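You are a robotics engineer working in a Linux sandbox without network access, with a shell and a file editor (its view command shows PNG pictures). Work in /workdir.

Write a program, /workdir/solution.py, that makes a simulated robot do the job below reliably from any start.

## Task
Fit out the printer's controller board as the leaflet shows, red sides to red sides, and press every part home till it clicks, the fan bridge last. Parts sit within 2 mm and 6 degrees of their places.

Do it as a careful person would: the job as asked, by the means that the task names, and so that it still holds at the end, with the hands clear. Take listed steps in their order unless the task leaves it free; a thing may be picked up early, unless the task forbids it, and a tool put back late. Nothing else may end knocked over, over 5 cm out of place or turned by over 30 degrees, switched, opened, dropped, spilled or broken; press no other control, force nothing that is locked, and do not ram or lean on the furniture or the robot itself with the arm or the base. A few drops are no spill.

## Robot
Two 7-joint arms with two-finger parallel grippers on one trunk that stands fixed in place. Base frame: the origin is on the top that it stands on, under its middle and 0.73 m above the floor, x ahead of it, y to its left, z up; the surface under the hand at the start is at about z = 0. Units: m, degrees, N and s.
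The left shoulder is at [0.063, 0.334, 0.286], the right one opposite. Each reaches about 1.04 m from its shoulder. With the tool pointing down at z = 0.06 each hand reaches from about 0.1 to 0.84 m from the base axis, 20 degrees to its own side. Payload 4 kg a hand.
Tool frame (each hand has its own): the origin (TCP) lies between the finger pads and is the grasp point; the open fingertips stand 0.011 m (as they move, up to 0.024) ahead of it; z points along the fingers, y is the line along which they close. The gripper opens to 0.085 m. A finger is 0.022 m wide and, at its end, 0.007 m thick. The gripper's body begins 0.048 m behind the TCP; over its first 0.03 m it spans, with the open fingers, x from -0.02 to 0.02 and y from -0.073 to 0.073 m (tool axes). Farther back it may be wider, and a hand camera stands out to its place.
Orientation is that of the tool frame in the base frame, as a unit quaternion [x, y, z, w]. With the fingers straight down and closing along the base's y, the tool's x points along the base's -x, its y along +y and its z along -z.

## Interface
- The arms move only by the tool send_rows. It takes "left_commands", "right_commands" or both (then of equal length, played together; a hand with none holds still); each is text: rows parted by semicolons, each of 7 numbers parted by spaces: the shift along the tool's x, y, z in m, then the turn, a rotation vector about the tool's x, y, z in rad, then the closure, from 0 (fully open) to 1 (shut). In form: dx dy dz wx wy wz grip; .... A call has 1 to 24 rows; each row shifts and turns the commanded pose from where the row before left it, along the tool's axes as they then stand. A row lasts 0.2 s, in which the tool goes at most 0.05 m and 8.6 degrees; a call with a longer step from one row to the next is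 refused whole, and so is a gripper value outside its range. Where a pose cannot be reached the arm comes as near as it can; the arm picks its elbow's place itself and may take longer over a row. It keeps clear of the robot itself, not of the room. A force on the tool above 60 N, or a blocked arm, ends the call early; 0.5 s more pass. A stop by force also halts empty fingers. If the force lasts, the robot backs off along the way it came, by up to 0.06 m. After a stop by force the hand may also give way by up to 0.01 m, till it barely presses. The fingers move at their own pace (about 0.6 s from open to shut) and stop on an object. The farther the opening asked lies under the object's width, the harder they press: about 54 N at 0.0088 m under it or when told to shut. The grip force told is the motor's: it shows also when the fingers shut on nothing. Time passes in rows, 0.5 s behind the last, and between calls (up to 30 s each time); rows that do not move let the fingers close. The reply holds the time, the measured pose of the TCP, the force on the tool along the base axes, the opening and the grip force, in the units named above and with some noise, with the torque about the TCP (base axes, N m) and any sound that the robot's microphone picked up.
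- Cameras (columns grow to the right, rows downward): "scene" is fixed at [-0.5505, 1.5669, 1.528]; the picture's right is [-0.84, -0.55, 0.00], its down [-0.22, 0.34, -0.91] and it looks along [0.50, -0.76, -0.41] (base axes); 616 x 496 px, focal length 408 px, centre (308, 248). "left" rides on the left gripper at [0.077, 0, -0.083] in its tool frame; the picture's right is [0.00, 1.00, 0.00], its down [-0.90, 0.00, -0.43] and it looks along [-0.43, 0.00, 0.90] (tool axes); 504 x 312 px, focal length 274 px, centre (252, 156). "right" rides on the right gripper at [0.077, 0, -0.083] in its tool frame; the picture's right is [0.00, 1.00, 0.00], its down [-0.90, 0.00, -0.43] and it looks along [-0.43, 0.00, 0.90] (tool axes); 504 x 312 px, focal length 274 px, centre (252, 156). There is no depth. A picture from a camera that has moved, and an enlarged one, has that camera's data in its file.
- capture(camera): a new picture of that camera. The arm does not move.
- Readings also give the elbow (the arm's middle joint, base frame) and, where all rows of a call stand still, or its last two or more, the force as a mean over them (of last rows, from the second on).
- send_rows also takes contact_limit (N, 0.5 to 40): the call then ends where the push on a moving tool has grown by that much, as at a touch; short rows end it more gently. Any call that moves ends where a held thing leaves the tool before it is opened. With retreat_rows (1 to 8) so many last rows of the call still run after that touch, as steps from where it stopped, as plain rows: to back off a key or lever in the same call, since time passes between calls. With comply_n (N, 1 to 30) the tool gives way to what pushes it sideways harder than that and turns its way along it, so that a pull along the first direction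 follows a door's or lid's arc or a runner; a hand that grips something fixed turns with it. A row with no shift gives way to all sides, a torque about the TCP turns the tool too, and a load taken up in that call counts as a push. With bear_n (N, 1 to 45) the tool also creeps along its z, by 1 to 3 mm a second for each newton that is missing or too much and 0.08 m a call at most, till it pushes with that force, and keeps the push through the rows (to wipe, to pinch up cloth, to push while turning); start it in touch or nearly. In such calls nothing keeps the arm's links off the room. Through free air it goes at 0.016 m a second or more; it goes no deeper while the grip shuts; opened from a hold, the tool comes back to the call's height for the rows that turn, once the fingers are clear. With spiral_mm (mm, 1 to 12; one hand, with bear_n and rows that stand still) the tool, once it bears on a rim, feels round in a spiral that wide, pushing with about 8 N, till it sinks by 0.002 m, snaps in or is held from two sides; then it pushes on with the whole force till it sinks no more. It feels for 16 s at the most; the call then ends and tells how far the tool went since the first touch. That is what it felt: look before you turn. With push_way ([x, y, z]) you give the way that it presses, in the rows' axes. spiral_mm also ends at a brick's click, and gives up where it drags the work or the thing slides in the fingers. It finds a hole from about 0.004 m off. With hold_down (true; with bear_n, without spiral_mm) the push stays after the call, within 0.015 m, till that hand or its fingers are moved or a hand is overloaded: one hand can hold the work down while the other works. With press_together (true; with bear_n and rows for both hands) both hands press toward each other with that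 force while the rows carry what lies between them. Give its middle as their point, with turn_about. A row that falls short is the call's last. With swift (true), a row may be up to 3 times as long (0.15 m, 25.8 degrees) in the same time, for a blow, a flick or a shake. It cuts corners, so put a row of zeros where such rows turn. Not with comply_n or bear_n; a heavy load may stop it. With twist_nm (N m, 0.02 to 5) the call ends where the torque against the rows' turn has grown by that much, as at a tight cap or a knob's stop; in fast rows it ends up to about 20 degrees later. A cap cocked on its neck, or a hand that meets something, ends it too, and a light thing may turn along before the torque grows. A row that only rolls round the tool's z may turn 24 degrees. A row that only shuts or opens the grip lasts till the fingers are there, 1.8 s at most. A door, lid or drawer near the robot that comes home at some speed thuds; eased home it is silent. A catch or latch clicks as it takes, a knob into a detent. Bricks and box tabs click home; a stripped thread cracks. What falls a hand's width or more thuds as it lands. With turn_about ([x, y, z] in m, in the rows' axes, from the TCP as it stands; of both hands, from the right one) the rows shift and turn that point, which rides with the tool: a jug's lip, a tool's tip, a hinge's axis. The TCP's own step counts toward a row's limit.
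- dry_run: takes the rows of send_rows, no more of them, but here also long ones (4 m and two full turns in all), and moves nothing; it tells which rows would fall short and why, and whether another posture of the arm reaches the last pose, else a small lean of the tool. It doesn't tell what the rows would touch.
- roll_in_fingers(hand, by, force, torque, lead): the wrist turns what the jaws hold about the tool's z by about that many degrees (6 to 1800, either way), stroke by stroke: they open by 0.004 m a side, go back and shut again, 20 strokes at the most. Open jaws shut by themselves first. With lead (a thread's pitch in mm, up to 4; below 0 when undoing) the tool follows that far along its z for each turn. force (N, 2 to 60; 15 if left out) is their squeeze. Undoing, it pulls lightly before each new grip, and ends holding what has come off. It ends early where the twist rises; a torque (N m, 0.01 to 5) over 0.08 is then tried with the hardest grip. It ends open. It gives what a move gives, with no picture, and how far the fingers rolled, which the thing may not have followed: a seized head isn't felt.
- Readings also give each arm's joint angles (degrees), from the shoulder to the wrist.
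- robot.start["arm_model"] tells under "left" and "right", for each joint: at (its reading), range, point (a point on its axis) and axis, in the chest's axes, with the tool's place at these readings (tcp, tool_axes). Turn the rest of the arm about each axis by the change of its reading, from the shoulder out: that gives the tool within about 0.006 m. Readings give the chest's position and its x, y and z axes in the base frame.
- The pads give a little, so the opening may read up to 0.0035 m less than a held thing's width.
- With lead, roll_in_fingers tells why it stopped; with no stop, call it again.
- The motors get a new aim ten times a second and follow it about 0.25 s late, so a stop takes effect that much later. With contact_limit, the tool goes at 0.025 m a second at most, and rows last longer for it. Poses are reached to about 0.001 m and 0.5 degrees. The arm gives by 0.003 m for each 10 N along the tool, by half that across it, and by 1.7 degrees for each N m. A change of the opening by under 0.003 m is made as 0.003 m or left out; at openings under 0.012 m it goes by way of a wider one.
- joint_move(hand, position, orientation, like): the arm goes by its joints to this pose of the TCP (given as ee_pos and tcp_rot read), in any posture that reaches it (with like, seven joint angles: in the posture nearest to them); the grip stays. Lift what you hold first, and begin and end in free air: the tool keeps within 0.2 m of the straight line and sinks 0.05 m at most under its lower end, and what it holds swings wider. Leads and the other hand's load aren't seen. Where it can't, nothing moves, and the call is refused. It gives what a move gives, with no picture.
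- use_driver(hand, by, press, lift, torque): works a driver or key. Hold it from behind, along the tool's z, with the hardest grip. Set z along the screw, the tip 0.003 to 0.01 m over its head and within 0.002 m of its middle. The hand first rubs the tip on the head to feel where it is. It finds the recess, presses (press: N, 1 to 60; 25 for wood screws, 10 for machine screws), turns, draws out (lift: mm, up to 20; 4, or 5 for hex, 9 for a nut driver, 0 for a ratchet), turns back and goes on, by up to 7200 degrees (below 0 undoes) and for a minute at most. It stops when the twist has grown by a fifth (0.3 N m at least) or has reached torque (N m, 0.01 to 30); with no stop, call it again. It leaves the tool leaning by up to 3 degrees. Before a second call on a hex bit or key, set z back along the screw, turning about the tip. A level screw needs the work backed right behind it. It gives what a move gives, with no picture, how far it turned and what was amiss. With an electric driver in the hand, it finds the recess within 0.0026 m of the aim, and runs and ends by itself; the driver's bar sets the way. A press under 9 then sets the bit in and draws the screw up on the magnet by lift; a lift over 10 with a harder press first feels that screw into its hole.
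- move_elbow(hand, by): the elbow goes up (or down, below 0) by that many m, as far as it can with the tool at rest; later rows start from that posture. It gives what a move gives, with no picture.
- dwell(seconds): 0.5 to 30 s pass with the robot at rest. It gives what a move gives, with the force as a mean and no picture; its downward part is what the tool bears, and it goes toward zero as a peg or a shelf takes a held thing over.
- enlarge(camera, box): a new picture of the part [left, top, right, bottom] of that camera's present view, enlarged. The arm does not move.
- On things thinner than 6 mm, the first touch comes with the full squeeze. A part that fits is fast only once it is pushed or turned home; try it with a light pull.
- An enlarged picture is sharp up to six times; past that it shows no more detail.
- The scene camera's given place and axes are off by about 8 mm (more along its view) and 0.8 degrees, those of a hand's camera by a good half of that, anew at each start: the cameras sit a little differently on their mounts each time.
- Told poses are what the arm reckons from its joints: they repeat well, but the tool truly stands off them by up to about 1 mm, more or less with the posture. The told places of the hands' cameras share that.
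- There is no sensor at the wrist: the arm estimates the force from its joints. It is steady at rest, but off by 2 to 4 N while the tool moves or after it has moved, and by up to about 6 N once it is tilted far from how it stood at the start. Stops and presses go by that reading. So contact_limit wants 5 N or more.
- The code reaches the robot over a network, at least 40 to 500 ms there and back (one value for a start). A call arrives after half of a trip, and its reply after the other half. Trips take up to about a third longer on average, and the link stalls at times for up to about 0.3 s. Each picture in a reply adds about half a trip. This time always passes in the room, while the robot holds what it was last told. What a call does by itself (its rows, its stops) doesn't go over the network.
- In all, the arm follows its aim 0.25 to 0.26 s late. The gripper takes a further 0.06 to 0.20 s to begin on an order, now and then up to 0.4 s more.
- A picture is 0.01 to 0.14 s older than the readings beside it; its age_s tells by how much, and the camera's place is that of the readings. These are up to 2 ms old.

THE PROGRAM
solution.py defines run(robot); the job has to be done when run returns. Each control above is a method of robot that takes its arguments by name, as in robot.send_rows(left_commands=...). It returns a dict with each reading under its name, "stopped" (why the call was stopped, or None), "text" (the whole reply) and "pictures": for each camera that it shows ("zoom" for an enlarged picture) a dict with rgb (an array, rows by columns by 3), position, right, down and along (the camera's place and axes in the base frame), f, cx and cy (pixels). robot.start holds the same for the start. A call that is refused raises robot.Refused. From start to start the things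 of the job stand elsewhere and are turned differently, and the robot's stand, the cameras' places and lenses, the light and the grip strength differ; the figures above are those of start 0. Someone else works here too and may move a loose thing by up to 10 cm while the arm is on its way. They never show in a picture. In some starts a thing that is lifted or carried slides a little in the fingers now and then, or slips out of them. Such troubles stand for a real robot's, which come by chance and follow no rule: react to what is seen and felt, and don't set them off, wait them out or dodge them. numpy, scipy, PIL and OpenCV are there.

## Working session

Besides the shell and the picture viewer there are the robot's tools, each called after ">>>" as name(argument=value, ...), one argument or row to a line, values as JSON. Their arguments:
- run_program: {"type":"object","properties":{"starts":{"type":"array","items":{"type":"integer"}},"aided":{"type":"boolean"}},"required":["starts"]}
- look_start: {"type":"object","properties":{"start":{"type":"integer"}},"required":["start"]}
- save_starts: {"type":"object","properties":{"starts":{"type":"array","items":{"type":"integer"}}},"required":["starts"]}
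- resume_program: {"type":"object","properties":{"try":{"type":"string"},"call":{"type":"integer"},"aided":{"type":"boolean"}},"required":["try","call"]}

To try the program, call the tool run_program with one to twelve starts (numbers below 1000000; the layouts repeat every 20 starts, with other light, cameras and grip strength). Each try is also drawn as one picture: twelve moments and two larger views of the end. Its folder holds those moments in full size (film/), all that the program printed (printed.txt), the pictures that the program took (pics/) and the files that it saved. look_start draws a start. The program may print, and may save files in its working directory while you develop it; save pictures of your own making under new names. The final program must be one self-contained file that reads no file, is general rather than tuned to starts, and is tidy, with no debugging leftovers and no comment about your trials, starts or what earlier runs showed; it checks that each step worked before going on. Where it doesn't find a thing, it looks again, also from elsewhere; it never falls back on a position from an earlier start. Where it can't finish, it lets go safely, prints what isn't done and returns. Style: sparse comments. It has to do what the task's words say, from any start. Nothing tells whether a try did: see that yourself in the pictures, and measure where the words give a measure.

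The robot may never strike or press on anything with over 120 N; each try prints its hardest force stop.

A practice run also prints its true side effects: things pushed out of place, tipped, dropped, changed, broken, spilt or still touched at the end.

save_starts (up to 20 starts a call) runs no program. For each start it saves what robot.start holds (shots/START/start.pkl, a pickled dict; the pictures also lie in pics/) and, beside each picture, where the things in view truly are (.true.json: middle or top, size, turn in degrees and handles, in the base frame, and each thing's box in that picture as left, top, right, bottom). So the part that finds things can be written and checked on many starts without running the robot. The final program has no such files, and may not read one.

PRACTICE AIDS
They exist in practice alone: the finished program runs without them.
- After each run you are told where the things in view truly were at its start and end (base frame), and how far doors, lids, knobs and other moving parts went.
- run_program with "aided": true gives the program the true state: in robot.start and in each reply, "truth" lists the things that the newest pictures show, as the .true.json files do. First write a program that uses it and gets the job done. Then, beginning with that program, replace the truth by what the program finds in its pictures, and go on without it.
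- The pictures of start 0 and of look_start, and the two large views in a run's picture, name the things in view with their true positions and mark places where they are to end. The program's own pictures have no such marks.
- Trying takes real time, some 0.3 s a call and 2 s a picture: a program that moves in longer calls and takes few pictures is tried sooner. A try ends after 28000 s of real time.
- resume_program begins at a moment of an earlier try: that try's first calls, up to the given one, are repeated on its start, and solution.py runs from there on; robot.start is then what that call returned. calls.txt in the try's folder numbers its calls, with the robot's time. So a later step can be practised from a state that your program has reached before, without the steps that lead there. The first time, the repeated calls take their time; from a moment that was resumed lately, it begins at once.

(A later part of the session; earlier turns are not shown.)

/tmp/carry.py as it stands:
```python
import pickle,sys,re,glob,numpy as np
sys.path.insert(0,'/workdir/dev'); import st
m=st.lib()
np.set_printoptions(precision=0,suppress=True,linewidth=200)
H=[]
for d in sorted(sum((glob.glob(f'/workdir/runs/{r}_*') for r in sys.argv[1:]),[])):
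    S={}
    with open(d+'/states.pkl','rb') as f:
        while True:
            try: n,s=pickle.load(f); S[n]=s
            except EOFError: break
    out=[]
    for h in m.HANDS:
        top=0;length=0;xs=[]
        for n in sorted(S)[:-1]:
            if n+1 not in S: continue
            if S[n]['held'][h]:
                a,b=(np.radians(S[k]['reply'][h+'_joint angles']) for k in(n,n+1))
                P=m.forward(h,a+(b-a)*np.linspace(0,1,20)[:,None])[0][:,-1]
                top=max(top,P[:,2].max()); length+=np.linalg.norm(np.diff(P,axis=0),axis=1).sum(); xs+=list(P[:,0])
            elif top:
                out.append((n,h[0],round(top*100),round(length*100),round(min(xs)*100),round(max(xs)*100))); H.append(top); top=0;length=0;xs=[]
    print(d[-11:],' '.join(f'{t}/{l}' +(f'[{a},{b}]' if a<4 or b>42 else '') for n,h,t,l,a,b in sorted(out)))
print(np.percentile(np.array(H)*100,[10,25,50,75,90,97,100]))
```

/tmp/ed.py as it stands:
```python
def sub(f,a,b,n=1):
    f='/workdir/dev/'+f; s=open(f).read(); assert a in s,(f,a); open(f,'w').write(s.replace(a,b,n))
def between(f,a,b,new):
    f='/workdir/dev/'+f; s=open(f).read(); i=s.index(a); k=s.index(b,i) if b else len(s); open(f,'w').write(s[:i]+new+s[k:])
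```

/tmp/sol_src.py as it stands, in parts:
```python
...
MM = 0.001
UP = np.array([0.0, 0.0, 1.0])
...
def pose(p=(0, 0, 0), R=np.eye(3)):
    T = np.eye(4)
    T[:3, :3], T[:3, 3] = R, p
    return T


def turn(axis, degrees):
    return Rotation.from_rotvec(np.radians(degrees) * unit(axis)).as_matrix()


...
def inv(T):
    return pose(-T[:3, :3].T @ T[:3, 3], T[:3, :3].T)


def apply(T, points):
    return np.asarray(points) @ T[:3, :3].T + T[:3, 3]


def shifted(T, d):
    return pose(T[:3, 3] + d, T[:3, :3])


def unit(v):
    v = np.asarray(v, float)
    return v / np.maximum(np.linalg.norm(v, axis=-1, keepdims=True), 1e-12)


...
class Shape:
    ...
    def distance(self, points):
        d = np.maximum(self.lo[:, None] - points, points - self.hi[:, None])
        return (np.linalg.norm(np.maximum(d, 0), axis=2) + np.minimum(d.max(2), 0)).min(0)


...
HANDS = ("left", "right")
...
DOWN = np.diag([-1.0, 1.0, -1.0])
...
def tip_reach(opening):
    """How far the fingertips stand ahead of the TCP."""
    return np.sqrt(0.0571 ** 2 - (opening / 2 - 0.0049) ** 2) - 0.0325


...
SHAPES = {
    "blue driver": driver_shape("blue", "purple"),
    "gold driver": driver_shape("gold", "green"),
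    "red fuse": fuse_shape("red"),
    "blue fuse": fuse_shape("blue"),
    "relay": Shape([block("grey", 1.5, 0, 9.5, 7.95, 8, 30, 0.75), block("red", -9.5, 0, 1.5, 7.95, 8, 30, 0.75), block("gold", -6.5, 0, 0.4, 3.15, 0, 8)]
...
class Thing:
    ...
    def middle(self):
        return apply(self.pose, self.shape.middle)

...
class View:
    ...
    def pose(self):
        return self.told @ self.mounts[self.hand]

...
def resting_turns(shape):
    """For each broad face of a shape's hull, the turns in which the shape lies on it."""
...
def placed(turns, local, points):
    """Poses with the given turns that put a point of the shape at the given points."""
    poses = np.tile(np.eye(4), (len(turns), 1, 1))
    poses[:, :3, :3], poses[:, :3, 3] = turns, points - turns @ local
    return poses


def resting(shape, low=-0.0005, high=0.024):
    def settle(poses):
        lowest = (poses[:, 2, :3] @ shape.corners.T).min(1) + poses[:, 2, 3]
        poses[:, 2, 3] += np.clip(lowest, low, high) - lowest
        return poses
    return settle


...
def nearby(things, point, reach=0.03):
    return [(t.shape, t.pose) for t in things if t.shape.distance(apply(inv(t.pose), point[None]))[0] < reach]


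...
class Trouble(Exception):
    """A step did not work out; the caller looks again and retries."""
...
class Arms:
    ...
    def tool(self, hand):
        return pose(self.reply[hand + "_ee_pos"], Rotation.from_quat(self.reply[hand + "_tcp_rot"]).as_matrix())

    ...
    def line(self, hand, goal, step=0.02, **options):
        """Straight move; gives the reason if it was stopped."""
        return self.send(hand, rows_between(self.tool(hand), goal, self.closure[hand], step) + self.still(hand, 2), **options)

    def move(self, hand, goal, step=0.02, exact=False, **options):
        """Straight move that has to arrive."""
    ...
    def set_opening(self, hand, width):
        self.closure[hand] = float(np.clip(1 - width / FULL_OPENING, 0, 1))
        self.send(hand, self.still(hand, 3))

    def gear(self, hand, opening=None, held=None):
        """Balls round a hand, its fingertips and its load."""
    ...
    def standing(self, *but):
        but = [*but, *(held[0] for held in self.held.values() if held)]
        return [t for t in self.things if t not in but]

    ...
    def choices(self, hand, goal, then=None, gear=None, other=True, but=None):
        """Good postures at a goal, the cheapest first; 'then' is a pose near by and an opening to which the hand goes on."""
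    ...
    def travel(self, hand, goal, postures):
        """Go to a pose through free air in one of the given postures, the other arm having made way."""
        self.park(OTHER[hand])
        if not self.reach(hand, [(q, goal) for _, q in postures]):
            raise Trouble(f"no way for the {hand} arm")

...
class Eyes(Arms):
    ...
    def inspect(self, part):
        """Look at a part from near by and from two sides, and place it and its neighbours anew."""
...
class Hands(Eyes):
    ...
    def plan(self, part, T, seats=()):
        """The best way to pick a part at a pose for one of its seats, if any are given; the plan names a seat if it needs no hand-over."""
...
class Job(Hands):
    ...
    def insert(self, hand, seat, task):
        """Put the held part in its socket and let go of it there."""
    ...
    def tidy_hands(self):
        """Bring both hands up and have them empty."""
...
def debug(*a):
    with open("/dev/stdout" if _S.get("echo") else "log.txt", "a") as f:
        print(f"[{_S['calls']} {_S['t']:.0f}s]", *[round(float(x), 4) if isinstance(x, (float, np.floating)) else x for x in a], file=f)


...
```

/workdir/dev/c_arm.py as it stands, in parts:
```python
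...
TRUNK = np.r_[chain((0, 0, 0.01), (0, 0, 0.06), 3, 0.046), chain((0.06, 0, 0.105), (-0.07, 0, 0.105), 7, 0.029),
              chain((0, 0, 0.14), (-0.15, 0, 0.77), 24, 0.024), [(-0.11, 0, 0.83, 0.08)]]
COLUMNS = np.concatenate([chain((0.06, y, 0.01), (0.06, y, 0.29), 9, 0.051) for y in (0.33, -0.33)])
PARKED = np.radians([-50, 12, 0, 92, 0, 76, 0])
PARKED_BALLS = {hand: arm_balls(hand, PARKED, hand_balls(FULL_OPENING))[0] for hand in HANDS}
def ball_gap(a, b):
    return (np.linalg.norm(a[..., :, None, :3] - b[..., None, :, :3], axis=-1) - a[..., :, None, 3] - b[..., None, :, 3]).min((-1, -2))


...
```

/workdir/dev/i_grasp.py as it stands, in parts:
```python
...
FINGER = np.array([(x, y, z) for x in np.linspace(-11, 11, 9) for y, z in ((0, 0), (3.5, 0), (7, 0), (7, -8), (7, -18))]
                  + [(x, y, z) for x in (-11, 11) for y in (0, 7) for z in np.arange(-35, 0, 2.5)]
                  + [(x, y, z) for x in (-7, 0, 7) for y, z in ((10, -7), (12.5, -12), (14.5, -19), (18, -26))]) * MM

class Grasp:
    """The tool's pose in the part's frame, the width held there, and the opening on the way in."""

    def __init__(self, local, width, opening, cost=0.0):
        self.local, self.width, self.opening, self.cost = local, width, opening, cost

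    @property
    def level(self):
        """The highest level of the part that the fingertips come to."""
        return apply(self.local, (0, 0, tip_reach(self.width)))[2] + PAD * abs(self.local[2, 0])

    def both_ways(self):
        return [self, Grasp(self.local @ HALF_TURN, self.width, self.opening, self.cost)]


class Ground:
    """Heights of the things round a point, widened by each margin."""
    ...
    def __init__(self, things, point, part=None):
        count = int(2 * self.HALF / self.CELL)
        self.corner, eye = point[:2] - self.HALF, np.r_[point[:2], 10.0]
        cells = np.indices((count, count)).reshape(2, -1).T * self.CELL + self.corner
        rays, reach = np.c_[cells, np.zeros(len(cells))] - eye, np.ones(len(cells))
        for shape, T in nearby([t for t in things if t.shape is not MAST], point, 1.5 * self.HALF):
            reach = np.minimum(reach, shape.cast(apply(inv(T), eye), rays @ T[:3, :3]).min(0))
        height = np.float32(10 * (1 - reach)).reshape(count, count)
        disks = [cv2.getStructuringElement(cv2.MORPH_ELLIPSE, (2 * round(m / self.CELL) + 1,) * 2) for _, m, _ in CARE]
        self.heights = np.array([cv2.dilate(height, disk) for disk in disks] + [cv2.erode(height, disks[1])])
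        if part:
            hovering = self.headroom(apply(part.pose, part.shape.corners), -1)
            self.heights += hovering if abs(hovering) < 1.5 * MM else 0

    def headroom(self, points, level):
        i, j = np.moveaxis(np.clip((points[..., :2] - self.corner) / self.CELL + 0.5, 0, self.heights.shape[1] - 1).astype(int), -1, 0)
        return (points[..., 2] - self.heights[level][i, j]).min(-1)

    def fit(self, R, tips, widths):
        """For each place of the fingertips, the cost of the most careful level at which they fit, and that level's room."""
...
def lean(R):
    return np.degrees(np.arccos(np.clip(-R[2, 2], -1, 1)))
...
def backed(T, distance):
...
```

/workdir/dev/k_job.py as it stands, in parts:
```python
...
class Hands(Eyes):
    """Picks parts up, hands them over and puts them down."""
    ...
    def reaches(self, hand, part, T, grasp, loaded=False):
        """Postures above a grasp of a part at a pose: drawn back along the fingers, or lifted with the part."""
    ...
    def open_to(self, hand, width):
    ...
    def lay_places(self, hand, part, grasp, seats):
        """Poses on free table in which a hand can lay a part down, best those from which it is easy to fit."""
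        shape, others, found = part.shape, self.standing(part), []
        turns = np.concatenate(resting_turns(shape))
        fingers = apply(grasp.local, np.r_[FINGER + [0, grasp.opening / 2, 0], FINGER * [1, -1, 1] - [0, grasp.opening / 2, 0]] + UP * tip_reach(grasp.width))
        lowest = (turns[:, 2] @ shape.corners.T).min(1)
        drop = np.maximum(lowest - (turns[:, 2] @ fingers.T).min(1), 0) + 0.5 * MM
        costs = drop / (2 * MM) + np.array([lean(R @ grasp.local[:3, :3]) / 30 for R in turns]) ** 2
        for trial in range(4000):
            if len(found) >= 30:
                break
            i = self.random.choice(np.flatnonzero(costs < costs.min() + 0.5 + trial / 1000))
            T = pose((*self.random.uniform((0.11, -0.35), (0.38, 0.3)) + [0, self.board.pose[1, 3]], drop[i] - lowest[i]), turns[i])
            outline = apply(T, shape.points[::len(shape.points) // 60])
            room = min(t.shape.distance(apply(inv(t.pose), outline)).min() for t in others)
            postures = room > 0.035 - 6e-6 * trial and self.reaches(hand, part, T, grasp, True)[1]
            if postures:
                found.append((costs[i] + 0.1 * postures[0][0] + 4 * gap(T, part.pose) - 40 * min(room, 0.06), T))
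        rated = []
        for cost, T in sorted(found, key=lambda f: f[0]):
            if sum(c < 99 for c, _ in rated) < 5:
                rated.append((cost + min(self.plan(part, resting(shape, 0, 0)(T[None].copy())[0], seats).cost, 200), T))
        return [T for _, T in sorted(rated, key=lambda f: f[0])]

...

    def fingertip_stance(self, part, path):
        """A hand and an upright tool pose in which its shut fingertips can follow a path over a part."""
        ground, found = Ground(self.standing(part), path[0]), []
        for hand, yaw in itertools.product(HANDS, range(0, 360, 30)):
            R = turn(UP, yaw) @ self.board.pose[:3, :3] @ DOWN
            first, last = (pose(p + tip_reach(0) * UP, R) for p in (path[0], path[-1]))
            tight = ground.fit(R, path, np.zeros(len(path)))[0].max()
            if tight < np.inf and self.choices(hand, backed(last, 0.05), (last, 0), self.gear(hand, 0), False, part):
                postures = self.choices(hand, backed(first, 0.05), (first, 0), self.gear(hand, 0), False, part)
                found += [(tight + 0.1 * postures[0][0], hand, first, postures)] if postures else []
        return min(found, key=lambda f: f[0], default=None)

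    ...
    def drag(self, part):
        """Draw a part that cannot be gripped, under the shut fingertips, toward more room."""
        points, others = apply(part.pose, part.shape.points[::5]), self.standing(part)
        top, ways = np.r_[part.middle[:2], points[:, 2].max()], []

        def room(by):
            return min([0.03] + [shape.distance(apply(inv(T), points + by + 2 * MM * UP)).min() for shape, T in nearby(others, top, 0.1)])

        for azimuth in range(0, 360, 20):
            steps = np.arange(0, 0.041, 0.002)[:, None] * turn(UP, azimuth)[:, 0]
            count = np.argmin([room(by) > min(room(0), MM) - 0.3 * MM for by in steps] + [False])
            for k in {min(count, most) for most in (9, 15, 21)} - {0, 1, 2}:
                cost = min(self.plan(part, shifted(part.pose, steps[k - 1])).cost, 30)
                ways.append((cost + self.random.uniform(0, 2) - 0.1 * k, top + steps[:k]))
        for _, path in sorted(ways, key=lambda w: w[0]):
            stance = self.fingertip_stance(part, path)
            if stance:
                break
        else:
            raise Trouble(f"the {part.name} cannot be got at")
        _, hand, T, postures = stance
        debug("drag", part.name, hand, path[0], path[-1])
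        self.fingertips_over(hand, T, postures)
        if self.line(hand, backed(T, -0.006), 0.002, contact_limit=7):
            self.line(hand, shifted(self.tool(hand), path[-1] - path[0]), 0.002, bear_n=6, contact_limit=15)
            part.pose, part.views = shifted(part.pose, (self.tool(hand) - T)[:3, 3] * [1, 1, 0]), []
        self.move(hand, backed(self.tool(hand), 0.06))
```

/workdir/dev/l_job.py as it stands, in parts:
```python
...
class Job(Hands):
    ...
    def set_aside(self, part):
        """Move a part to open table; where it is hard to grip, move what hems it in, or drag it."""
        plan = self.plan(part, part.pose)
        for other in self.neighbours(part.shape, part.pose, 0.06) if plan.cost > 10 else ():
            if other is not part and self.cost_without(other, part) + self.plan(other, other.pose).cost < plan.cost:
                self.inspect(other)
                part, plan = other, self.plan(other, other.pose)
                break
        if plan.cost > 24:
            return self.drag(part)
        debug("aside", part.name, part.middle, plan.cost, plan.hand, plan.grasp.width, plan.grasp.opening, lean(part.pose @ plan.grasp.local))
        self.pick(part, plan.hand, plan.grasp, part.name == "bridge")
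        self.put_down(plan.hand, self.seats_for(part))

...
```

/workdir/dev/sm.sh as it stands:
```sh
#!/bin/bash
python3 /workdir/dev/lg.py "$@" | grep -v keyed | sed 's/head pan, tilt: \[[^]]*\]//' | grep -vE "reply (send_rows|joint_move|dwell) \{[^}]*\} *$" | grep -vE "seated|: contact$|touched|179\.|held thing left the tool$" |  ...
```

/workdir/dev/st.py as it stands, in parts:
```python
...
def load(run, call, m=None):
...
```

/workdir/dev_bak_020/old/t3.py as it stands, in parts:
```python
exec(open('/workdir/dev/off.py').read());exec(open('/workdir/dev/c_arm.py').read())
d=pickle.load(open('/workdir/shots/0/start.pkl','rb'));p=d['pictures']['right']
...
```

```bash
cd /workdir && python3 /tmp/slips.py 025 2>&1 | cut -c1-220; python3 /tmp/carry.py 025 2>&1 | tail -12 | cut -c1-250; python3 dev/show.py 025_start3 76-79
```

```text
/025_start17 picks 23
   419 gold driver right jm  F 17.1 since grip 5 s dur 2.2 [140. 100. 102.] [144. 100. 102.] z [ -1.   2. -10.] -> [[142, 49, 8]]
   726 blue fuse right jm  F 16.8 since grip 5 s dur 6.5 [161. -64. 101.] [ 335. -167.  119.] z [-5.  2. -8.] -> [[315, -194, 7]]
   1001 plug left jm  F 16.9 since grip 5 s dur 5.5 [117. -37. 103.] [121. -89.  96.] z [  1.   2. -10.] -> [[63, -100, 8]]
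s/025_start2 picks 24
   140 blue driver left jm  F 18.5 since grip 13 s dur 2.1 [298.  34. 110.] [284.  -7. 104.] z [-1. -6. -8.] -> [[160, 387, 13], [318, 38, 10], [231, 35, 8]]
   441 blue driver left jm  F 18.1 since grip 17 s dur 3.5 [325.  31. 135.] [ 311. -109.  101.] z [-3. -6. -7.] -> [[69, 15, 8]]
   793 gold driver left jm  F 17.9 since grip 12 s dur 2.0 [264. -31. 109.] [238. -93. 111.] z [-2. -6. -8.] -> [[60, -26, 13]]
   1125 red fuse right jm thud F 17.8 since grip 10 s dur 2.0 [143. -31. 135.] [134. -52. 110.] z [ -0.  -0. -10.] -> [[82, -116, 3]]
s/025_start3 picks 30
   163 blue driver left jm thud F 53.6 since grip 24 s dur 2.4 [308.  75. 200.] [297.  46. 200.] z [ -2.  -2. -10.] -> [[374, -146, 7], [110, -56, 7], [276, 87, 10]]
   631 red fuse right jm  F 20.0 since grip 6 s dur 3.2 [163.  97. 100.] [185. 124. 100.] z [ -0.   2. -10.] -> [[187, 75, 2]]
   787 red fuse left jm  F 51.2 since grip 32 s dur 3.5 [264. 111. 122.] [255.  76. 122.] z [ -2.  -0. -10.] -> [[209, 10, 19]]
   1131 blue fuse right rows  F 19.8 since grip 4 s dur 1.9 [130.  94.  40.] [126.  97. 100.] z [  0.  -0. -10.] -> [[101, 105, 2]]
   1257 blue fuse left jm  F 52.0 since grip 32 s dur 3.3 [248.  71. 117.] [225.  35. 121.] z [ -0.   0. -10.] -> [[264, 25, 18]]
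s/025_start5 picks 19
s/025_start6 picks 22
025_start17 14/28 16/26 12/23 13/25 14/25 20/38 16/42 10/8 11/36 12/20 11/41 11/17 12/33 12/28 14/44 13/25 12/30 13/29 10/13 16/35 16/28 14/42 17/50
/025_start2 11/37 13/23 12/29 13/15 13/21 11/35 14/67 11/25 11/37 13/19 10/20 11/41 14/16 13/23 14/52 11/32 13/32 16/52 10/28 12/27 14/44 12/56 12/40 13/48
/025_start3 11/26 20/17 11/19 14/26 11/34 12/25 16/49 12/25 13/24 13/31 10/11 10/22 12/24 13/16 11/26 13/30 20/36 11/28 10/8 12/34 12/23 14/52 13/23 11/43 14/31 14/43 11/33 12/28 12/27 17/29
/025_start5 12/36 14/24 11/31 12/21 14/28 20/35 10/29 12/21 12/26 12/19 11/24 12/24 14/42 15/29 16/35 13/29 14/35 13/48 17/29
/025_start6 16/23 11/21 14/23 13/39 15/33 14/52 14/29 14/22 20/37 10/21 10/16 11/26 13/44 11/20 11/25 12/20 12/18 13/31 14/30 16/31 13/43 17/28
[11. 11. 13. 14. 16. 20. 20.]
```

View /workdir/pics/v.png

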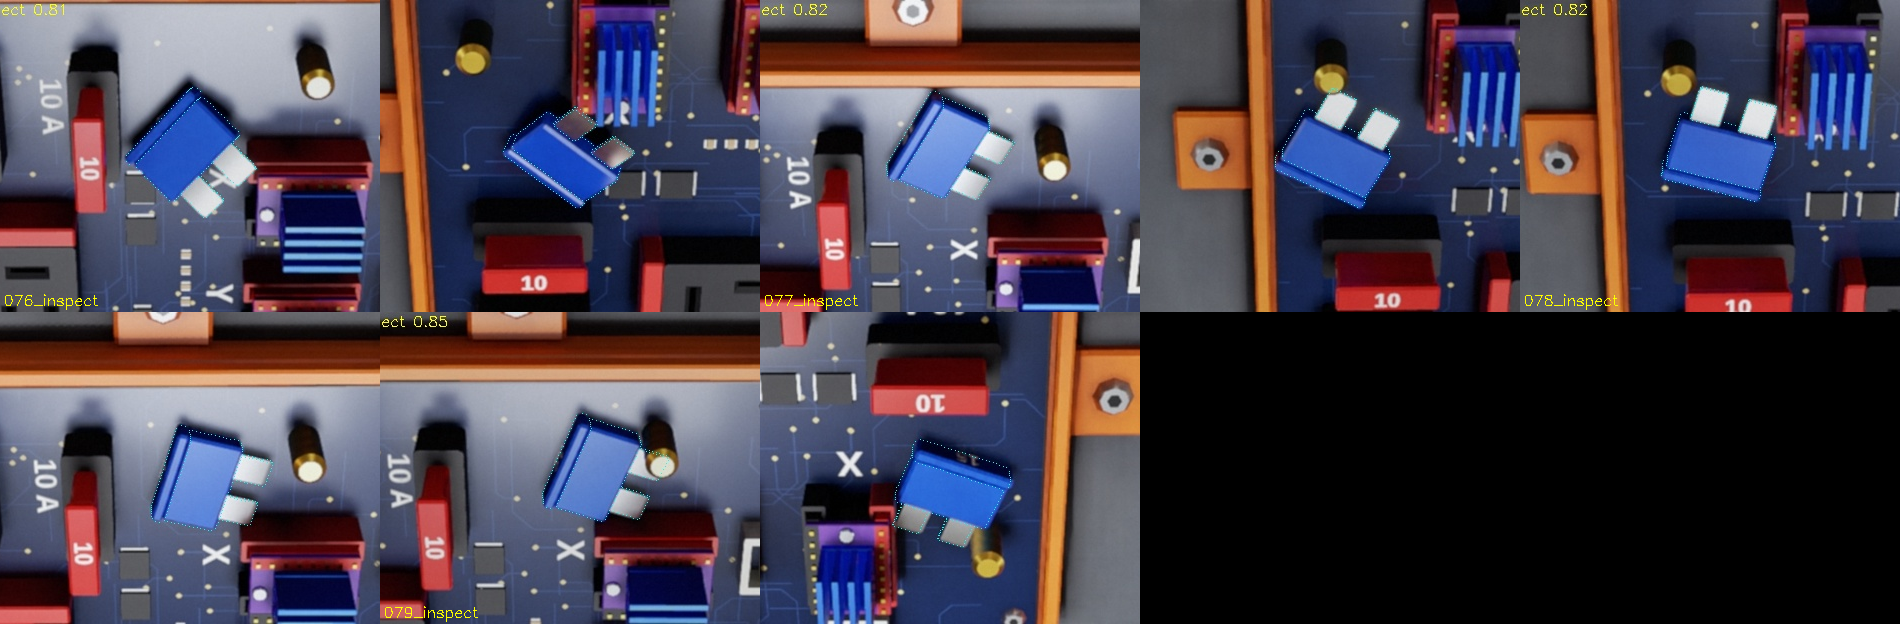

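```bash
cd /workdir && cp -r dev dev_bak_025 && cat dev/ed.py && cat dev/a_geom.py dev/b_model.py && grep -n "FEET\|MAST\|\"robot\"" dev/[a-z]_*.py
```

```text
def sub(f,a,b,n=1):
    f='/workdir/dev/'+f; s=open(f).read(); assert a in s,(f,a); open(f,'w').write(s.replace(a,b,n))
def between(f,a,b,new):
    f='/workdir/dev/'+f; s=open(f).read(); i=s.index(a); k=s.index(b,i) if b else len(s); open(f,'w').write(s[:i]+new+s[k:])
import collections
import functools
import itertools

import cv2
import numpy as np
from scipy.spatial import ConvexHull
from scipy.spatial.transform import Rotation

MM = 0.001
UP = np.array([0.0, 0.0, 1.0])


# ---------------------------------------------------------------- poses (4 x 4 matrices)

def pose(p=(0, 0, 0), R=np.eye(3)):
    T = np.eye(4)
    T[:3, :3], T[:3, 3] = R, p
    return T


def turn(axis, degrees):
    return Rotation.from_rotvec(np.radians(degrees) * unit(axis)).as_matrix()


def twist(v):
    return pose(v[:3], Rotation.from_rotvec(v[3:]).as_matrix())


def untwist(T):
    return np.r_[T[:3, 3], Rotation.from_matrix(T[:3, :3]).as_rotvec()]


def inv(T):
    return pose(-T[:3, :3].T @ T[:3, 3], T[:3, :3].T)


def apply(T, points):
    return np.asarray(points) @ T[:3, :3].T + T[:3, 3]


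def shifted(T, d):
    return pose(T[:3, 3] + d, T[:3, :3])


def unit(v):
    v = np.asarray(v, float)
    return v / np.maximum(np.linalg.norm(v, axis=-1, keepdims=True), 1e-12)


def angle(A, B):
    return np.degrees(np.arccos(np.clip((np.trace(A[:3, :3].T @ B[:3, :3]) - 1) / 2, -1, 1)))


def gap(A, B):
    return np.linalg.norm(A[:3, 3] - B[:3, 3])


# ---------------------------------------------------------------- shapes made of boxes

CORNERS = np.array(list(itertools.product((-1, 1), repeat=3)), float)

COLOURS = ("red", "orange", "gold", "green", "blue", "purple", "white", "grey", "black", "metal", "pin", "navy", "any")
DIRECTIONS = np.array([turn(UP, 137.508 * i) @ [np.sqrt(1 - z * z), 0, z] for i, z in enumerate(np.linspace(-0.995, 0.995, 200))])


class Shape:
    """Boxes in mm as (colour, x0, x1, y0, y1, z0, z1, chamfer); rings (x, y, z, radius, *normal) are drawn on faces."""

    def __init__(self, boxes, spacing=1.0, blank=(), rings=()):
        self.colours = [b[0] for b in boxes]
        table = np.array([b[1:] for b in boxes], float) * MM
        self.lo, self.hi, self.chamfer = table[:, 0:6:2], table[:, 1:6:2], table[:, 6]
        self.corners = ((self.lo + self.hi)[:, None] / 2 + (self.hi - self.lo)[:, None] / 2 * CORNERS).reshape(-1, 3)
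        self.middle = (self.lo.min(0) + self.hi.max(0)) / 2
        self.radius = np.linalg.norm(self.corners - self.middle, axis=1).max()
        samples = [s for i in range(len(boxes)) if self.colours[i] not in ("any", *blank) for s in self.edges(i, spacing * MM)]
        samples += [self.ring(np.array(r[:3]) * MM, r[3] * MM, np.array(r[4:]), spacing * MM) for r in rings]
        self.looks = {}
        if samples:
            self.points, self.tangents, self.first, self.second, self.owner, self.sharp = map(np.concatenate, zip(*samples))

    def edges(self, i, spacing):
        lo, hi, c, axes = self.lo[i], self.hi[i], self.chamfer[i], np.eye(3)
        for k, sa, sb in itertools.product(range(3), (-1, 1), (-1, 1)):
            a, b = (k + 1) % 3, (k + 2) % 3
            length = hi[k] - lo[k] - 2 * c
            n = int(length / spacing + 0.3)
            if n < 1:
                continue
            X = np.empty((n, 3))
            X[:, k] = lo[k] + c + (np.arange(n) + 0.5) / n * length
            X[:, a], X[:, b] = (hi if sa > 0 else lo)[a], (hi if sb > 0 else lo)[b]
            na, nb = sa * axes[a], sb * axes[b]
            lines = [(X - c * nb, na, unit(na + nb)), (X - c * na, nb, unit(na + nb))] if c else [(X, na, nb)]
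            for P, n1, n2 in lines:
                yield (P, *(np.tile(v, (n, 1)) for v in (axes[k], n1, n2)), np.full(n, i), np.full(n, c == 0))

    def ring(self, centre, radius, normal, spacing):
        a = np.arange(0, 2 * np.pi, spacing / radius)[:, None]
        out, normals = np.cos(a) * np.roll(normal, 1) + np.sin(a) * np.roll(normal, 2), np.tile(normal, (len(a), 1))
        return centre + radius * out, np.cross(normal, out), normals, normals, np.zeros(len(a), int), np.ones(len(a), bool)

    def cast(self, origin, rays):
        """Ray parameter at which each ray enters each box, inf for a miss."""
        if len(rays) > 20000:
            return np.hstack([self.cast(origin, rays[i:i + 20000]) for i in range(0, len(rays), 20000)])
        step = 1 / np.where(np.abs(rays) < 1e-9, 1e-9, rays).astype(np.float32)
        lo, hi = (self.lo - origin).astype(np.float32), (self.hi - origin).astype(np.float32)
        near, far = np.float32(0), np.float32(np.inf)
        for k in range(3):
            a, b = lo[:, k, None] * step[:, k], hi[:, k, None] * step[:, k]
            near, far = np.maximum(near, np.minimum(a, b)), np.minimum(far, np.maximum(a, b))
        return np.where(near < far, near, np.inf)

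    def outline(self, eye):
        """Indices of the edge samples that can be seen from a point."""
        rays = self.points - eye
        front1, front2 = (rays * self.first).sum(1) < 0, (rays * self.second).sum(1) < 0
        index = np.flatnonzero((front1 != front2) | (front1 & self.sharp))
        hits = self.cast(eye, rays[index])
        hits[self.owner[index], np.arange(len(index))] = np.inf
        return index[hits.min(0) > 1 - 0.15 * MM / np.linalg.norm(rays[index], axis=1)]

    def look(self, k, count):
        """Surface points seen from the k-th direction, their colours, and the area (mm2) that each stands for."""
        if (k, count) not in self.looks:
            d = DIRECTIONS[k]
            u = unit(np.cross(d, (0.3, 0.5, 0.8)))
            axes = np.array([u, np.cross(d, u)])
            flat = (self.corners - self.middle) @ axes.T
            grid = np.arange(4 * count)[:, None] * [0.754878, 0.569840] % 1 * np.ptp(flat, axis=0) + flat.min(0)
            eye, rays = self.middle + d, grid @ axes - d
            hits = self.cast(eye, rays)
            colours = np.array([COLOURS.index(c) for c in self.colours])[hits.argmin(0)]
            seen = np.flatnonzero(np.isfinite(hits.min(0)) & (colours != COLOURS.index("any")))
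            some = np.resize(seen, count)
            area = np.prod(np.ptp(flat, axis=0) / MM) * len(seen) / len(grid) / count
            self.looks[k, count] = eye + np.minimum(hits.min(0)[some, None], 2) * rays[some], colours[some], area
        return self.looks[k, count]

    def distance(self, points):
        d = np.maximum(self.lo[:, None] - points, points - self.hi[:, None])
        return (np.linalg.norm(np.maximum(d, 0), axis=2) + np.minimum(d.max(2), 0)).min(0)


dev/d_things.py:62:FEET = Shape([block("any", x, y, r * np.cos(a), r * np.sin(a), 0, top) for a in np.radians([20, 37, 53, 70])
dev/d_things.py:64:MAST = Shape([block("any", -5, 0, 90, 28, 80, 135)])
dev/h_motion.py:119:            if near.any() and thing.name != "robot":
dev/i_grasp.py:36:        for shape, T in nearby([t for t in things if t.shape is not MAST], point, 1.5 * self.HALF):
dev/j_look.py:97:        self.things = [wall, Thing("robot", FEET, np.eye(4)), Thing("robot", MAST, np.eye(4))]
```

```bash
cd /workdir/dev && python3 - <<'EOF'
from ed import *
sub('i_grasp.py','''        height = np.float32(10 * (1 - reach)).reshape(count, count)
''','''        shunned = ball_gap(np.c_[cells, np.tile((0.01, 0), (len(cells), 1))][:, None], np.r_[TRUNK[:1], COLUMNS[::9]]) < SELF_GAP
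        height = np.float32(np.where(shunned, 0.1, 10 * (1 - reach))).reshape(count, count)
''')
sub('c_arm.py','''PARKED = np''','''SELF_GAP = 0.009
PARKED = np''')
EOF
cat > /tmp/mc.py <<'EOF'
import sys,time,numpy as np
sys.path.insert(0,'/workdir/dev')
import st
np.set_printoptions(precision=0,suppress=True,linewidth=200)
m,j=st.load('025_start2',877)
j.things=[t for t in j.things if not t.loose]
for h in m.HANDS: j.reply[h+'_joint angles']=np.degrees(m.PARKED).tolist()
rng=np.random.default_rng(int(sys.argv[2]) if len(sys.argv)>2 else 0)
names=['blue driver','red fuse','relay','plug','stick']
res=[]
for i in range(int(sys.argv[1])):
    name=names[i%5]; sh=m.SHAPES[name]
    turns=np.concatenate(m.resting_turns(sh)); 
    if name=='red fuse': turns=np.array([R for R in turns if abs(R[2,1])>0.9])
    R=m.turn(m.UP,rng.uniform(0,12))@turns[rng.integers(len(turns))]
    az=rng.uniform(-100,100); g=rng.uniform(0,15)*1e-3
    for r in np.arange(0.045,0.1,0.0005):
        T=m.resting(sh,0,0)(m.placed(R[None],sh.middle,r*m.turn(m.UP,az)[:,0]))[0]
        if np.hypot(*m.apply(T,sh.points)[:,:2].T).min()>0.045+g: break
    p=m.Thing(name,sh,T); j.things.append(p)
    t=time.time(); pl=j.plan(p,T); t=time.time()-t
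    way=None
    if pl.cost>24:
        way=j.drag_way(p) if hasattr(j,'drag_way') else None
    print(name,round(az),round(g*1000),round(pl.cost,1),pl.hand,pl.grasp and round(m.lean(T@pl.grasp.local)),'drag',bool(way),round(t,1),flush=True)
    res.append((pl.cost,bool(way))); j.things.remove(p)
res=np.array(res); print('finite',np.isfinite(res[:,0]).mean(),'<24',(res[:,0]<24).mean(),'or drag',((res[:,0]<24)|(res[:,1]>0)).mean())
EOF
python3 /tmp/mc.py 50
```

```text
blue driver -92 0 inf None None drag False 0.6
red fuse 83 9 inf None None drag False 0.3
relay 87 12 0.4 right 0 drag False 1.1
plug 71 1 0.7 right 0 drag False 0.9
stick 73 8 4.9 right 30 drag False 1.0
blue driver -15 0 inf None None drag False 0.4
red fuse 29 9 inf None None drag False 0.3
relay 99 15 2.3 right 15 drag False 0.8
plug 38 6 2.3 right 15 drag False 0.9
stick 44 8 7.6 right 30 drag False 0.8
blue driver 78 14 3.4 right 41 drag False 0.5
red fuse 14 5 inf None None drag False 0.2
relay -22 13 2.6 right 45 drag False 0.4
plug 25 1 21.9 right 45 drag False 0.7
stick -52 13 1.4 left 30 drag False 0.8
blue driver -33 2 8.2 left 24 drag False 0.2
red fuse -54 1 inf None None drag False 0.2
relay -60 1 1.0 left 15 drag False 0.3
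plug 34 3 3.8 right 30 drag False 0.5
stick -27 2 8.7 right 45 drag False 0.6
blue driver -12 14 2.8 left 23 drag False 0.4
red fuse -15 9 inf None None drag False 0.2
relay -8 11 1.8 left 30 drag False 0.5
plug 6 12 1.9 left 30 drag False 0.6
stick 42 14 9.9 right 45 drag False 0.5
blue driver 46 14 2.4 right 22 drag False 0.3
red fuse 73 15 1.1 right 0 drag False 0.2
relay -70 15 0.6 left 15 drag False 0.7
plug -4 3 3.0 right 29 drag False 0.5
stick 85 4 inf None None drag False 0.7
blue driver 86 1 inf None None drag False 0.2
red fuse 23 0 inf None None drag False 0.2
relay 52 8 1.5 right 30 drag False 0.7
plug -87 13 0.7 left 1 drag False 0.8
stick -14 14 1.4 left 30 drag False 0.5
blue driver -48 4 1.7 left 19 drag False 0.3
red fuse -75 4 inf None None drag False 0.2
relay 11 12 1.5 right 30 drag False 0.3
plug -17 12 3.1 left 46 drag False 0.5
stick 92 6 3.2 right 0 drag False 0.4
blue driver 70 2 inf None None drag False 0.2
red fuse 82 1 inf None None drag False 0.2
relay 66 0 0.6 right 0 drag False 0.3
plug -84 10 0.5 left 1 drag False 0.5
stick 89 2 1.2 right 0 drag False 0.5
blue driver -88 6 1.5 left 7 drag False 0.2
red fuse 95 12 inf None None drag False 0.2
relay -46 13 1.3 left 30 drag False 0.8
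plug -31 15 2.9 left 16 drag False 0.5
stick -63 13 3.1 left 15 drag False 0.4
finite 0.72 <24 0.72 or drag 0.72
```

```bash
cd /workdir/dev && python3 - <<'EOF'
from ed import *
between('k_job.py','    def fingertip_stance(',None,'''    def fingertip_stance(self, part, path, slants=(0,)):
        """A hand, its tool pose and postures, in which the shut fingertips rest on a part and can follow a path over it."""
        ground, relief, found = Ground(self.standing(part), path[0]), Ground([part], path[0]), []
        for slant, yaw, roll in itertools.product(slants, range(0, 360, 30), range(0, 360, 90)):
            R = turn(UP, yaw) @ self.board.pose[:3, :3] @ turn((0, 1, 0), slant) @ DOWN @ turn(UP, roll)
            rise = -relief.headroom(path[0] + fingers(0) @ R.T, -1)
            tight = ground.fit(R, path + rise * UP, np.zeros(len(path)))[0].max() if rise < 0.012 and (slant or not roll) else np.inf
            first, last = (backed(pose(p + rise * UP, R), tip_reach(0)) for p in (path[0], path[-1]))
            for hand in HANDS if tight < np.inf else ():
                there, here = (self.choices(hand, backed(T, 0.05), (T, 0), self.gear(hand, 0), False, part) for T in (last, first))
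                found += [(tight + slant / 15 + 0.1 * here[0][0], hand, first, here)] if there and here else []
        return min(found, key=lambda f: f[0])[1:] if found else None

    def fingertips_over(self, hand, T, postures):
        self.set_opening(hand, 0)
        self.travel(hand, backed(T, 0.05), postures)
        self.move(hand, shifted(T, 0.004 * UP), 0.008, exact=True, contact_limit=8)

    def drag_way(self, part):
        """How to draw a part toward more room: the shift, and the stance to begin with."""
        points, others = apply(part.pose, part.shape.points[::5]), self.standing(part)
        top, ways = np.r_[part.middle[:2], points[:, 2].max()], []

        def room(by):
            return min([0.03] + [shape.distance(apply(inv(T), points + by + 2 * MM * UP)).min() for shape, T in nearby(others, top, 0.1)])

        for azimuth in range(0, 360, 20):
            steps = np.arange(0, 0.041, 0.002)[:, None] * turn(UP, azimuth)[:, 0]
            count = np.argmin([room(by) > min(room(0), MM) - 0.3 * MM for by in steps] + [False])
            for k in {min(count, most) for most in (9, 15, 21)} - {0, 1, 2}:
                cost = min(self.plan(part, shifted(part.pose, steps[k - 1])).cost, 30)
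                ways.append((cost + self.random.uniform(0, 2) - 0.1 * k, steps[:k]))
        for (_, steps), ahead in itertools.product(sorted(ways, key=lambda w: w[0])[:12], (0, 0.005, 0.01, 0.015)):
            stance = self.fingertip_stance(part, top + steps + ahead * unit(steps[-1]), (0, 30, 55))
            if stance:
                return steps[-1], *stance
        return None

    def drag(self, part, by, hand, T, postures):
        debug("drag", part.name, hand, T[:3, 3], lean(T), by)
        self.fingertips_over(hand, T, postures)
        if self.line(hand, shifted(T, -0.006 * UP), 0.002, contact_limit=7):
            self.line(hand, shifted(self.tool(hand), by), 0.002, bear_n=6, push_way=(-T[2, :3]).tolist(), contact_limit=15)
            part.pose, part.views = shifted(part.pose, (self.tool(hand) - T)[:3, 3] * [1, 1, 0]), []
        self.move(hand, shifted(self.tool(hand), 0.008 * UP))
        self.move(hand, backed(self.tool(hand), 0.06))
''')
sub('k_job.py','''        fingers = apply(grasp.local, np.r_[FINGER + [0, grasp.opening / 2, 0], FINGER * [1, -1, 1] - [0, grasp.opening / 2, 0]] + UP * tip_reach(grasp.width))
''','''        pads = apply(grasp.local, fingers(grasp.opening) + UP * tip_reach(grasp.width))
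''')
sub('k_job.py','(turns[:, 2] @ fingers.T)','(turns[:, 2] @ pads.T)')
sub('i_grasp.py','''

class Grasp:''','''

def fingers(opening):
    return np.r_[FINGER + [0, opening / 2, 0], FINGER * [1, -1, 1] - [0, opening / 2, 0]]


class Grasp:''')
sub('l_job.py','''        if plan.cost > 24:
            return self.drag(part)
''','''        way = plan.cost > 24 and (plan.cost == np.inf or self.random.random() < 0.5) and self.drag_way(part)
        if way:
            return self.drag(part, *way)
        if plan.cost == np.inf:
            raise Trouble(f"the {part.name} cannot be got at")
''')
sub('l_job.py','''        _, hand, T, postures = stance
        self.fingertips_over(hand, shifted(T, 0.005 * UP), postures)''','''        hand, T, postures = stance
        self.fingertips_over(hand, shifted(T, 0.005 * UP), postures)''')
EOF
sed -i 's/way=j.drag_way(p) if hasattr(j,.drag_way.) else None/t=time.time(); way=j.drag_way(p); t=time.time()-t; way and print("   ",way[0]*1000,way[1],m.lean(way[2]).round(),(way[2][:3,3]*1000))/' /tmp/mc.py; python3 /tmp/mc.py 50 | grep -B1 "inf\|finite" | grep -v "^--" | grep -v "drag False [01]\..$"
```

```text
    [-20.    -34.641   0.   ] left 30.0 [-12.913 -77.195  32.876]
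blue driver -92 0 inf None None drag True 12.4
    [-6.946 39.392  0.   ] right 55.0 [-8.748 75.423 27.583]
red fuse 83 9 inf None None drag True 10.4
    [40.  0.  0.] left 55.0 [ 78.205 -25.444  31.735]
blue driver -15 0 inf None None drag True 9.6
    [-20.     34.641   0.   ] right 30.0 [68.902 39.035 29.497]
red fuse 29 9 inf None None drag True 11.2
    [14.    24.249  0.   ] right 55.0 [81.585 19.413 24.266]
red fuse 14 5 inf None None drag True 10.1
    [ 37.588 -13.681   0.   ] left 30.0 [ 36.56  -56.467  28.951]
red fuse -54 1 inf None None drag True 7.4
    [40.  0.  0.] right 55.0 [ 79.62  -26.624  24.623]
red fuse -15 9 inf None None drag True 11.7
    [ 4.862 27.575  0.   ] left 30.0 [-4.651 68.032 50.497]
stick 85 4 inf None None drag True 15.6
    [-20.     34.641   0.   ] right 30.0 [ 8.366 68.38  39.763]
blue driver 86 1 inf None None drag True 8.0
    [40.  0.  0.] right 55.0 [56.139 38.869 24.349]
red fuse 23 0 inf None None drag True 8.4
    [-30.642 -25.712   0.   ] left 55.0 [ 24.182 -68.578  24.34 ]
red fuse -75 4 inf None None drag True 9.3
    [20.    34.641  0.   ] right 30.0 [15.293 71.004 39.532]
blue driver 70 2 inf None None drag True 8.6
    [ 6.946 39.392  0.   ] right 55.0 [-10.02   68.263  25.013]
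red fuse 82 1 inf None None drag True 8.1
    [-6.946 39.392  0.   ] left 30.0 [-19.148  70.631  29.222]
red fuse 95 12 inf None None drag True 11.9
finite 0.72 <24 0.72 or drag 1.0
```

```bash
cd /workdir/dev && python3 - <<'EOF'
from ed import *
sub('k_job.py','''            rise = -relief.headroom(path[0] + fingers(0) @ R.T, -1)
            tight = ground.fit(R, path + rise * UP, np.zeros(len(path)))[0].max() if rise < 0.012 and (slant or not roll) else np.inf
''','''            rise, least = (-relief.headroom(path[0] + fingers(0) @ R.T, level) for level in (2, -1))
            tight = ground.fit(R, path + least * UP, np.zeros(len(path)))[0].max() if rise < 0.012 and (slant or not roll) else np.inf
''')
EOF
cat > /tmp/probe_drag.py <<'EOF'

def probe(j):
    real = Hands.fingertip_stance
    for name, slant, ahead in (("red fuse", 55, 0.005), ("blue fuse", 30, 0.01), ("blue driver", 55, 0.005), ("gold driver", 30, 0.005), ("plug", 30, 0.01), ("red fuse", 30, 0.015)):
        try:
            p = max((t for t in j.things if t.loose and t.name == name), key=lambda t: min(o.shape.distance(apply(inv(o.pose), t.middle[None]))[0] for o in j.standing(t)))
            j.inspect(p)
            before = p.middle
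            Hands.fingertip_stance = lambda self, part, path, slants=(0,): real(self, part, path + ahead * unit(path[-1] - path[0]), (slant,))
            way = j.drag_way(p)
            Hands.fingertip_stance = real
            if not way:
                debug("no way", name); continue
            j.drag(p, *way)
            j.inspect(p)
            debug("RESULT", name, slant, way[0] * 1000, (p.middle - before) * 1000)
        except Trouble as e:
            debug("TROUBLE", e)
            j.tidy_hands()
    rng = np.random.default_rng(0)
    for name, az, g in (("red fuse", 10, 2), ("red fuse", -50, 1), ("red fuse", 85, 4), ("blue driver", -20, 3), ("blue driver", 40, 8), ("plug", 0, 5), ("relay", 70, 2), ("relay", -30, 6), ("red fuse", 35, 0), ("stick", -60, 8)):
        sh = SHAPES[name]
        turns = np.concatenate(resting_turns(sh))
        if name == "red fuse": turns = np.array([R for R in turns if abs(R[2, 1]) > 0.9])
        R = turns[rng.integers(len(turns))]
        for r in np.arange(0.045, 0.1, 0.0005):
            T = resting(sh, 0, 0)(placed(R[None], sh.middle, r * turn(UP, az)[:, 0]))[0]
            if np.hypot(*apply(T, sh.points)[:, :2].T).min() > 0.045 + g * MM: break
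        p = Thing(name, sh, T); j.things.append(p)
        try:
            pl = j.plan(p, T)
            if pl.cost < 24:
                hand = pl.hand
                start, postures = j.reaches(hand, p, T, pl.grasp)
                j.open_to(hand, pl.grasp.opening); j.travel(hand, start, postures)
                goal = T @ pl.grasp.local
                j.move(hand, backed(goal, 0.018), 0.005, exact=True, contact_limit=8)
                j.line(hand, goal, 0.003, contact_limit=6)
                debug("NEAR grasp", name, az, g, pl.cost, lean(goal), apply(inv(goal), j.tool(hand)[:3, 3]) * 1000)
                j.set_opening(hand, pl.grasp.width)
                j.line(hand, shifted(goal, 0.015 * UP), 0.005)
                debug("NEAR lift", (j.tool(hand) - goal)[:3, 3] * 1000)
                j.line(hand, shifted(start, 0.015 * UP))
            else:
                by, hand, S, postures = j.drag_way(p)
                j.fingertips_over(hand, S, postures)
                j.line(hand, S, 0.002, contact_limit=7)
                debug("NEAR drag", name, az, g, lean(S), (j.tool(hand) - S)[:3, 3] * 1000)
                j.line(hand, shifted(S, by), 0.004, contact_limit=7)
                debug("NEAR end", (j.tool(hand) - shifted(S, by))[:3, 3] * 1000)
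                j.line(hand, backed(j.tool(hand), 0.06))
        except Trouble as e:
            debug("TROUBLE", name, az, g, e)
            j.line(hand, backed(j.tool(hand), 0.06))
        j.things.remove(p)
EOF
cd /workdir; dev/sm.sh 025_start17 | head -3 | cut -c1-250; grep -n "survey" runs/025_start17/log.txt | head -1 | cut -c1-600
```

```text
121 #1 survey bridge[297,-96,21] plug[107,-15,6] relay[368,36,7] red fu[404,-158,2] stick[346,151,27] blue f[160,-76,2] blue d[282,277,5] blue d[134,58,7] gold d[139,107,7] blue d[172,155,8]
127 plan blue driver [0.134 0.057 0.008] 6.0 right 0.0203 0.0293 1.9 True
204 plan blue driver [0.172 0.155 0.008] 5.0 right 0.0203 0.0293 12.7563 True
18:[121 201s] #1 survey [('leaflet', [549, -26, 107], 20), ('holder', [283, -216, 8], 0), ('holder', [289, 154, 8], 0), ('bridge', [297, -96, 21], 0), ('plug', [107, -15, 6], 90), ('relay', [368, 36, 7], 89), ('red fuse', [404, -158, 2], 86), ('stick', [346, 151, 27], 0), ('blue fuse', [160, -76, 2], 87), ('blue driver', [282, 277, 5], 103), ('blue driver', [134, 58, 7], 103), ('gold driver', [139, 107, 7], 104), ('blue driver', [172, 155, 8], 103)]
```

```bash
cd /workdir && python3 dev/st.py 025_start17 121 /tmp/probe_drag.py && python3 -m py_compile solution.py && rm -rf __pycache__ && sed -n 118,123p runs/025_start17/calls.txt | cut -c1-150
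```

```text
118 201.7 s enlarge
119 201.8 s enlarge
120 202.0 s enlarge
121 202.1 s enlarge
122 226.3 s joint_move
123 227.5 s dwell
```

>>> resume_program(
  try="025_start17",
  call=121,
)

```text
start 17: the program ran to its end; ended at 966 s after 286 calls; force stops 0; side effects: none; picture: runs/026_start17/film.png
truly, at the start (base frame, m): blue motor driver middle [0.282, 0.277, 0.007], turned 87.0 degrees; blue motor driver middle [0.173, 0.155, 0.007], turned -83.0 degrees; blue motor driver middle [0.135, 0.058, 0.007], turned -25.0 degrees; gold motor driver middle [0.141, 0.107, 0.007], turned 101.0 degrees; red fuse middle [0.405, -0.157, 0.002], turned -12.0 degrees; blue fuse middle [0.161, -0.075, 0.002], turned 2.0 degrees; grey relay middle [0.369, 0.037, 0.008], turned -89.0 degrees; green terminal plug middle [0.108, -0.014, 0.007], turned 22.0 degrees; memory stick middle [0.346, 0.152, 0.028], turned -94.0 degrees; fan bridge middle [0.299, -0.096, 0.022], turned 35.0 degrees; controller leaflet middle [0.529, -0.025, 0.133], turned -90.0 degrees; driver holder middle [0.291, 0.155, 0.008], turned -94.0 degrees; fuse holder middle [0.285, -0.215, 0.008], turned -90.0 degrees
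truly, at the end (base frame, m): blue motor driver middle [0.279, 0.273, 0.007], turned 88.0 degrees; blue motor driver middle [0.173, 0.155, 0.007], turned -83.0 degrees; blue motor driver middle [0.135, 0.058, 0.007], turned -25.0 degrees; gold motor driver middle [0.141, 0.107, 0.007], turned 100.0 degrees; red fuse middle [0.389, -0.155, 0.002], turned -12.0 degrees; grey relay middle [0.369, 0.037, 0.008], turned -89.0 degrees; green terminal plug middle [0.138, -0.04, 0.007], turned 22.0 degrees; memory stick middle [0.346, 0.152, 0.028], turned -94.0 degrees; fan bridge middle [0.299, -0.096, 0.022], turned 35.0 degrees; feed knob middle [0.28, -0.605, 0.087], turned -90.0 degrees; black thumb nut middle [0.28, -0.566, 0.083], turned -90.0 degrees; extruder cover middle [0.28, -0.605, 0.072], turned -90.0 degrees; fuse holder middle [0.285, -0.215, 0.008], turned -90.0 degrees; extruder leaflet middle [0.528, -0.605, 0.133], turned -90.0 degrees; driver holder middle [0.291, 0.155, 0.008], turned -94.0 degrees; red scrap tray middle [0.3, -0.795, 0.012], turned -90.0 degrees
```

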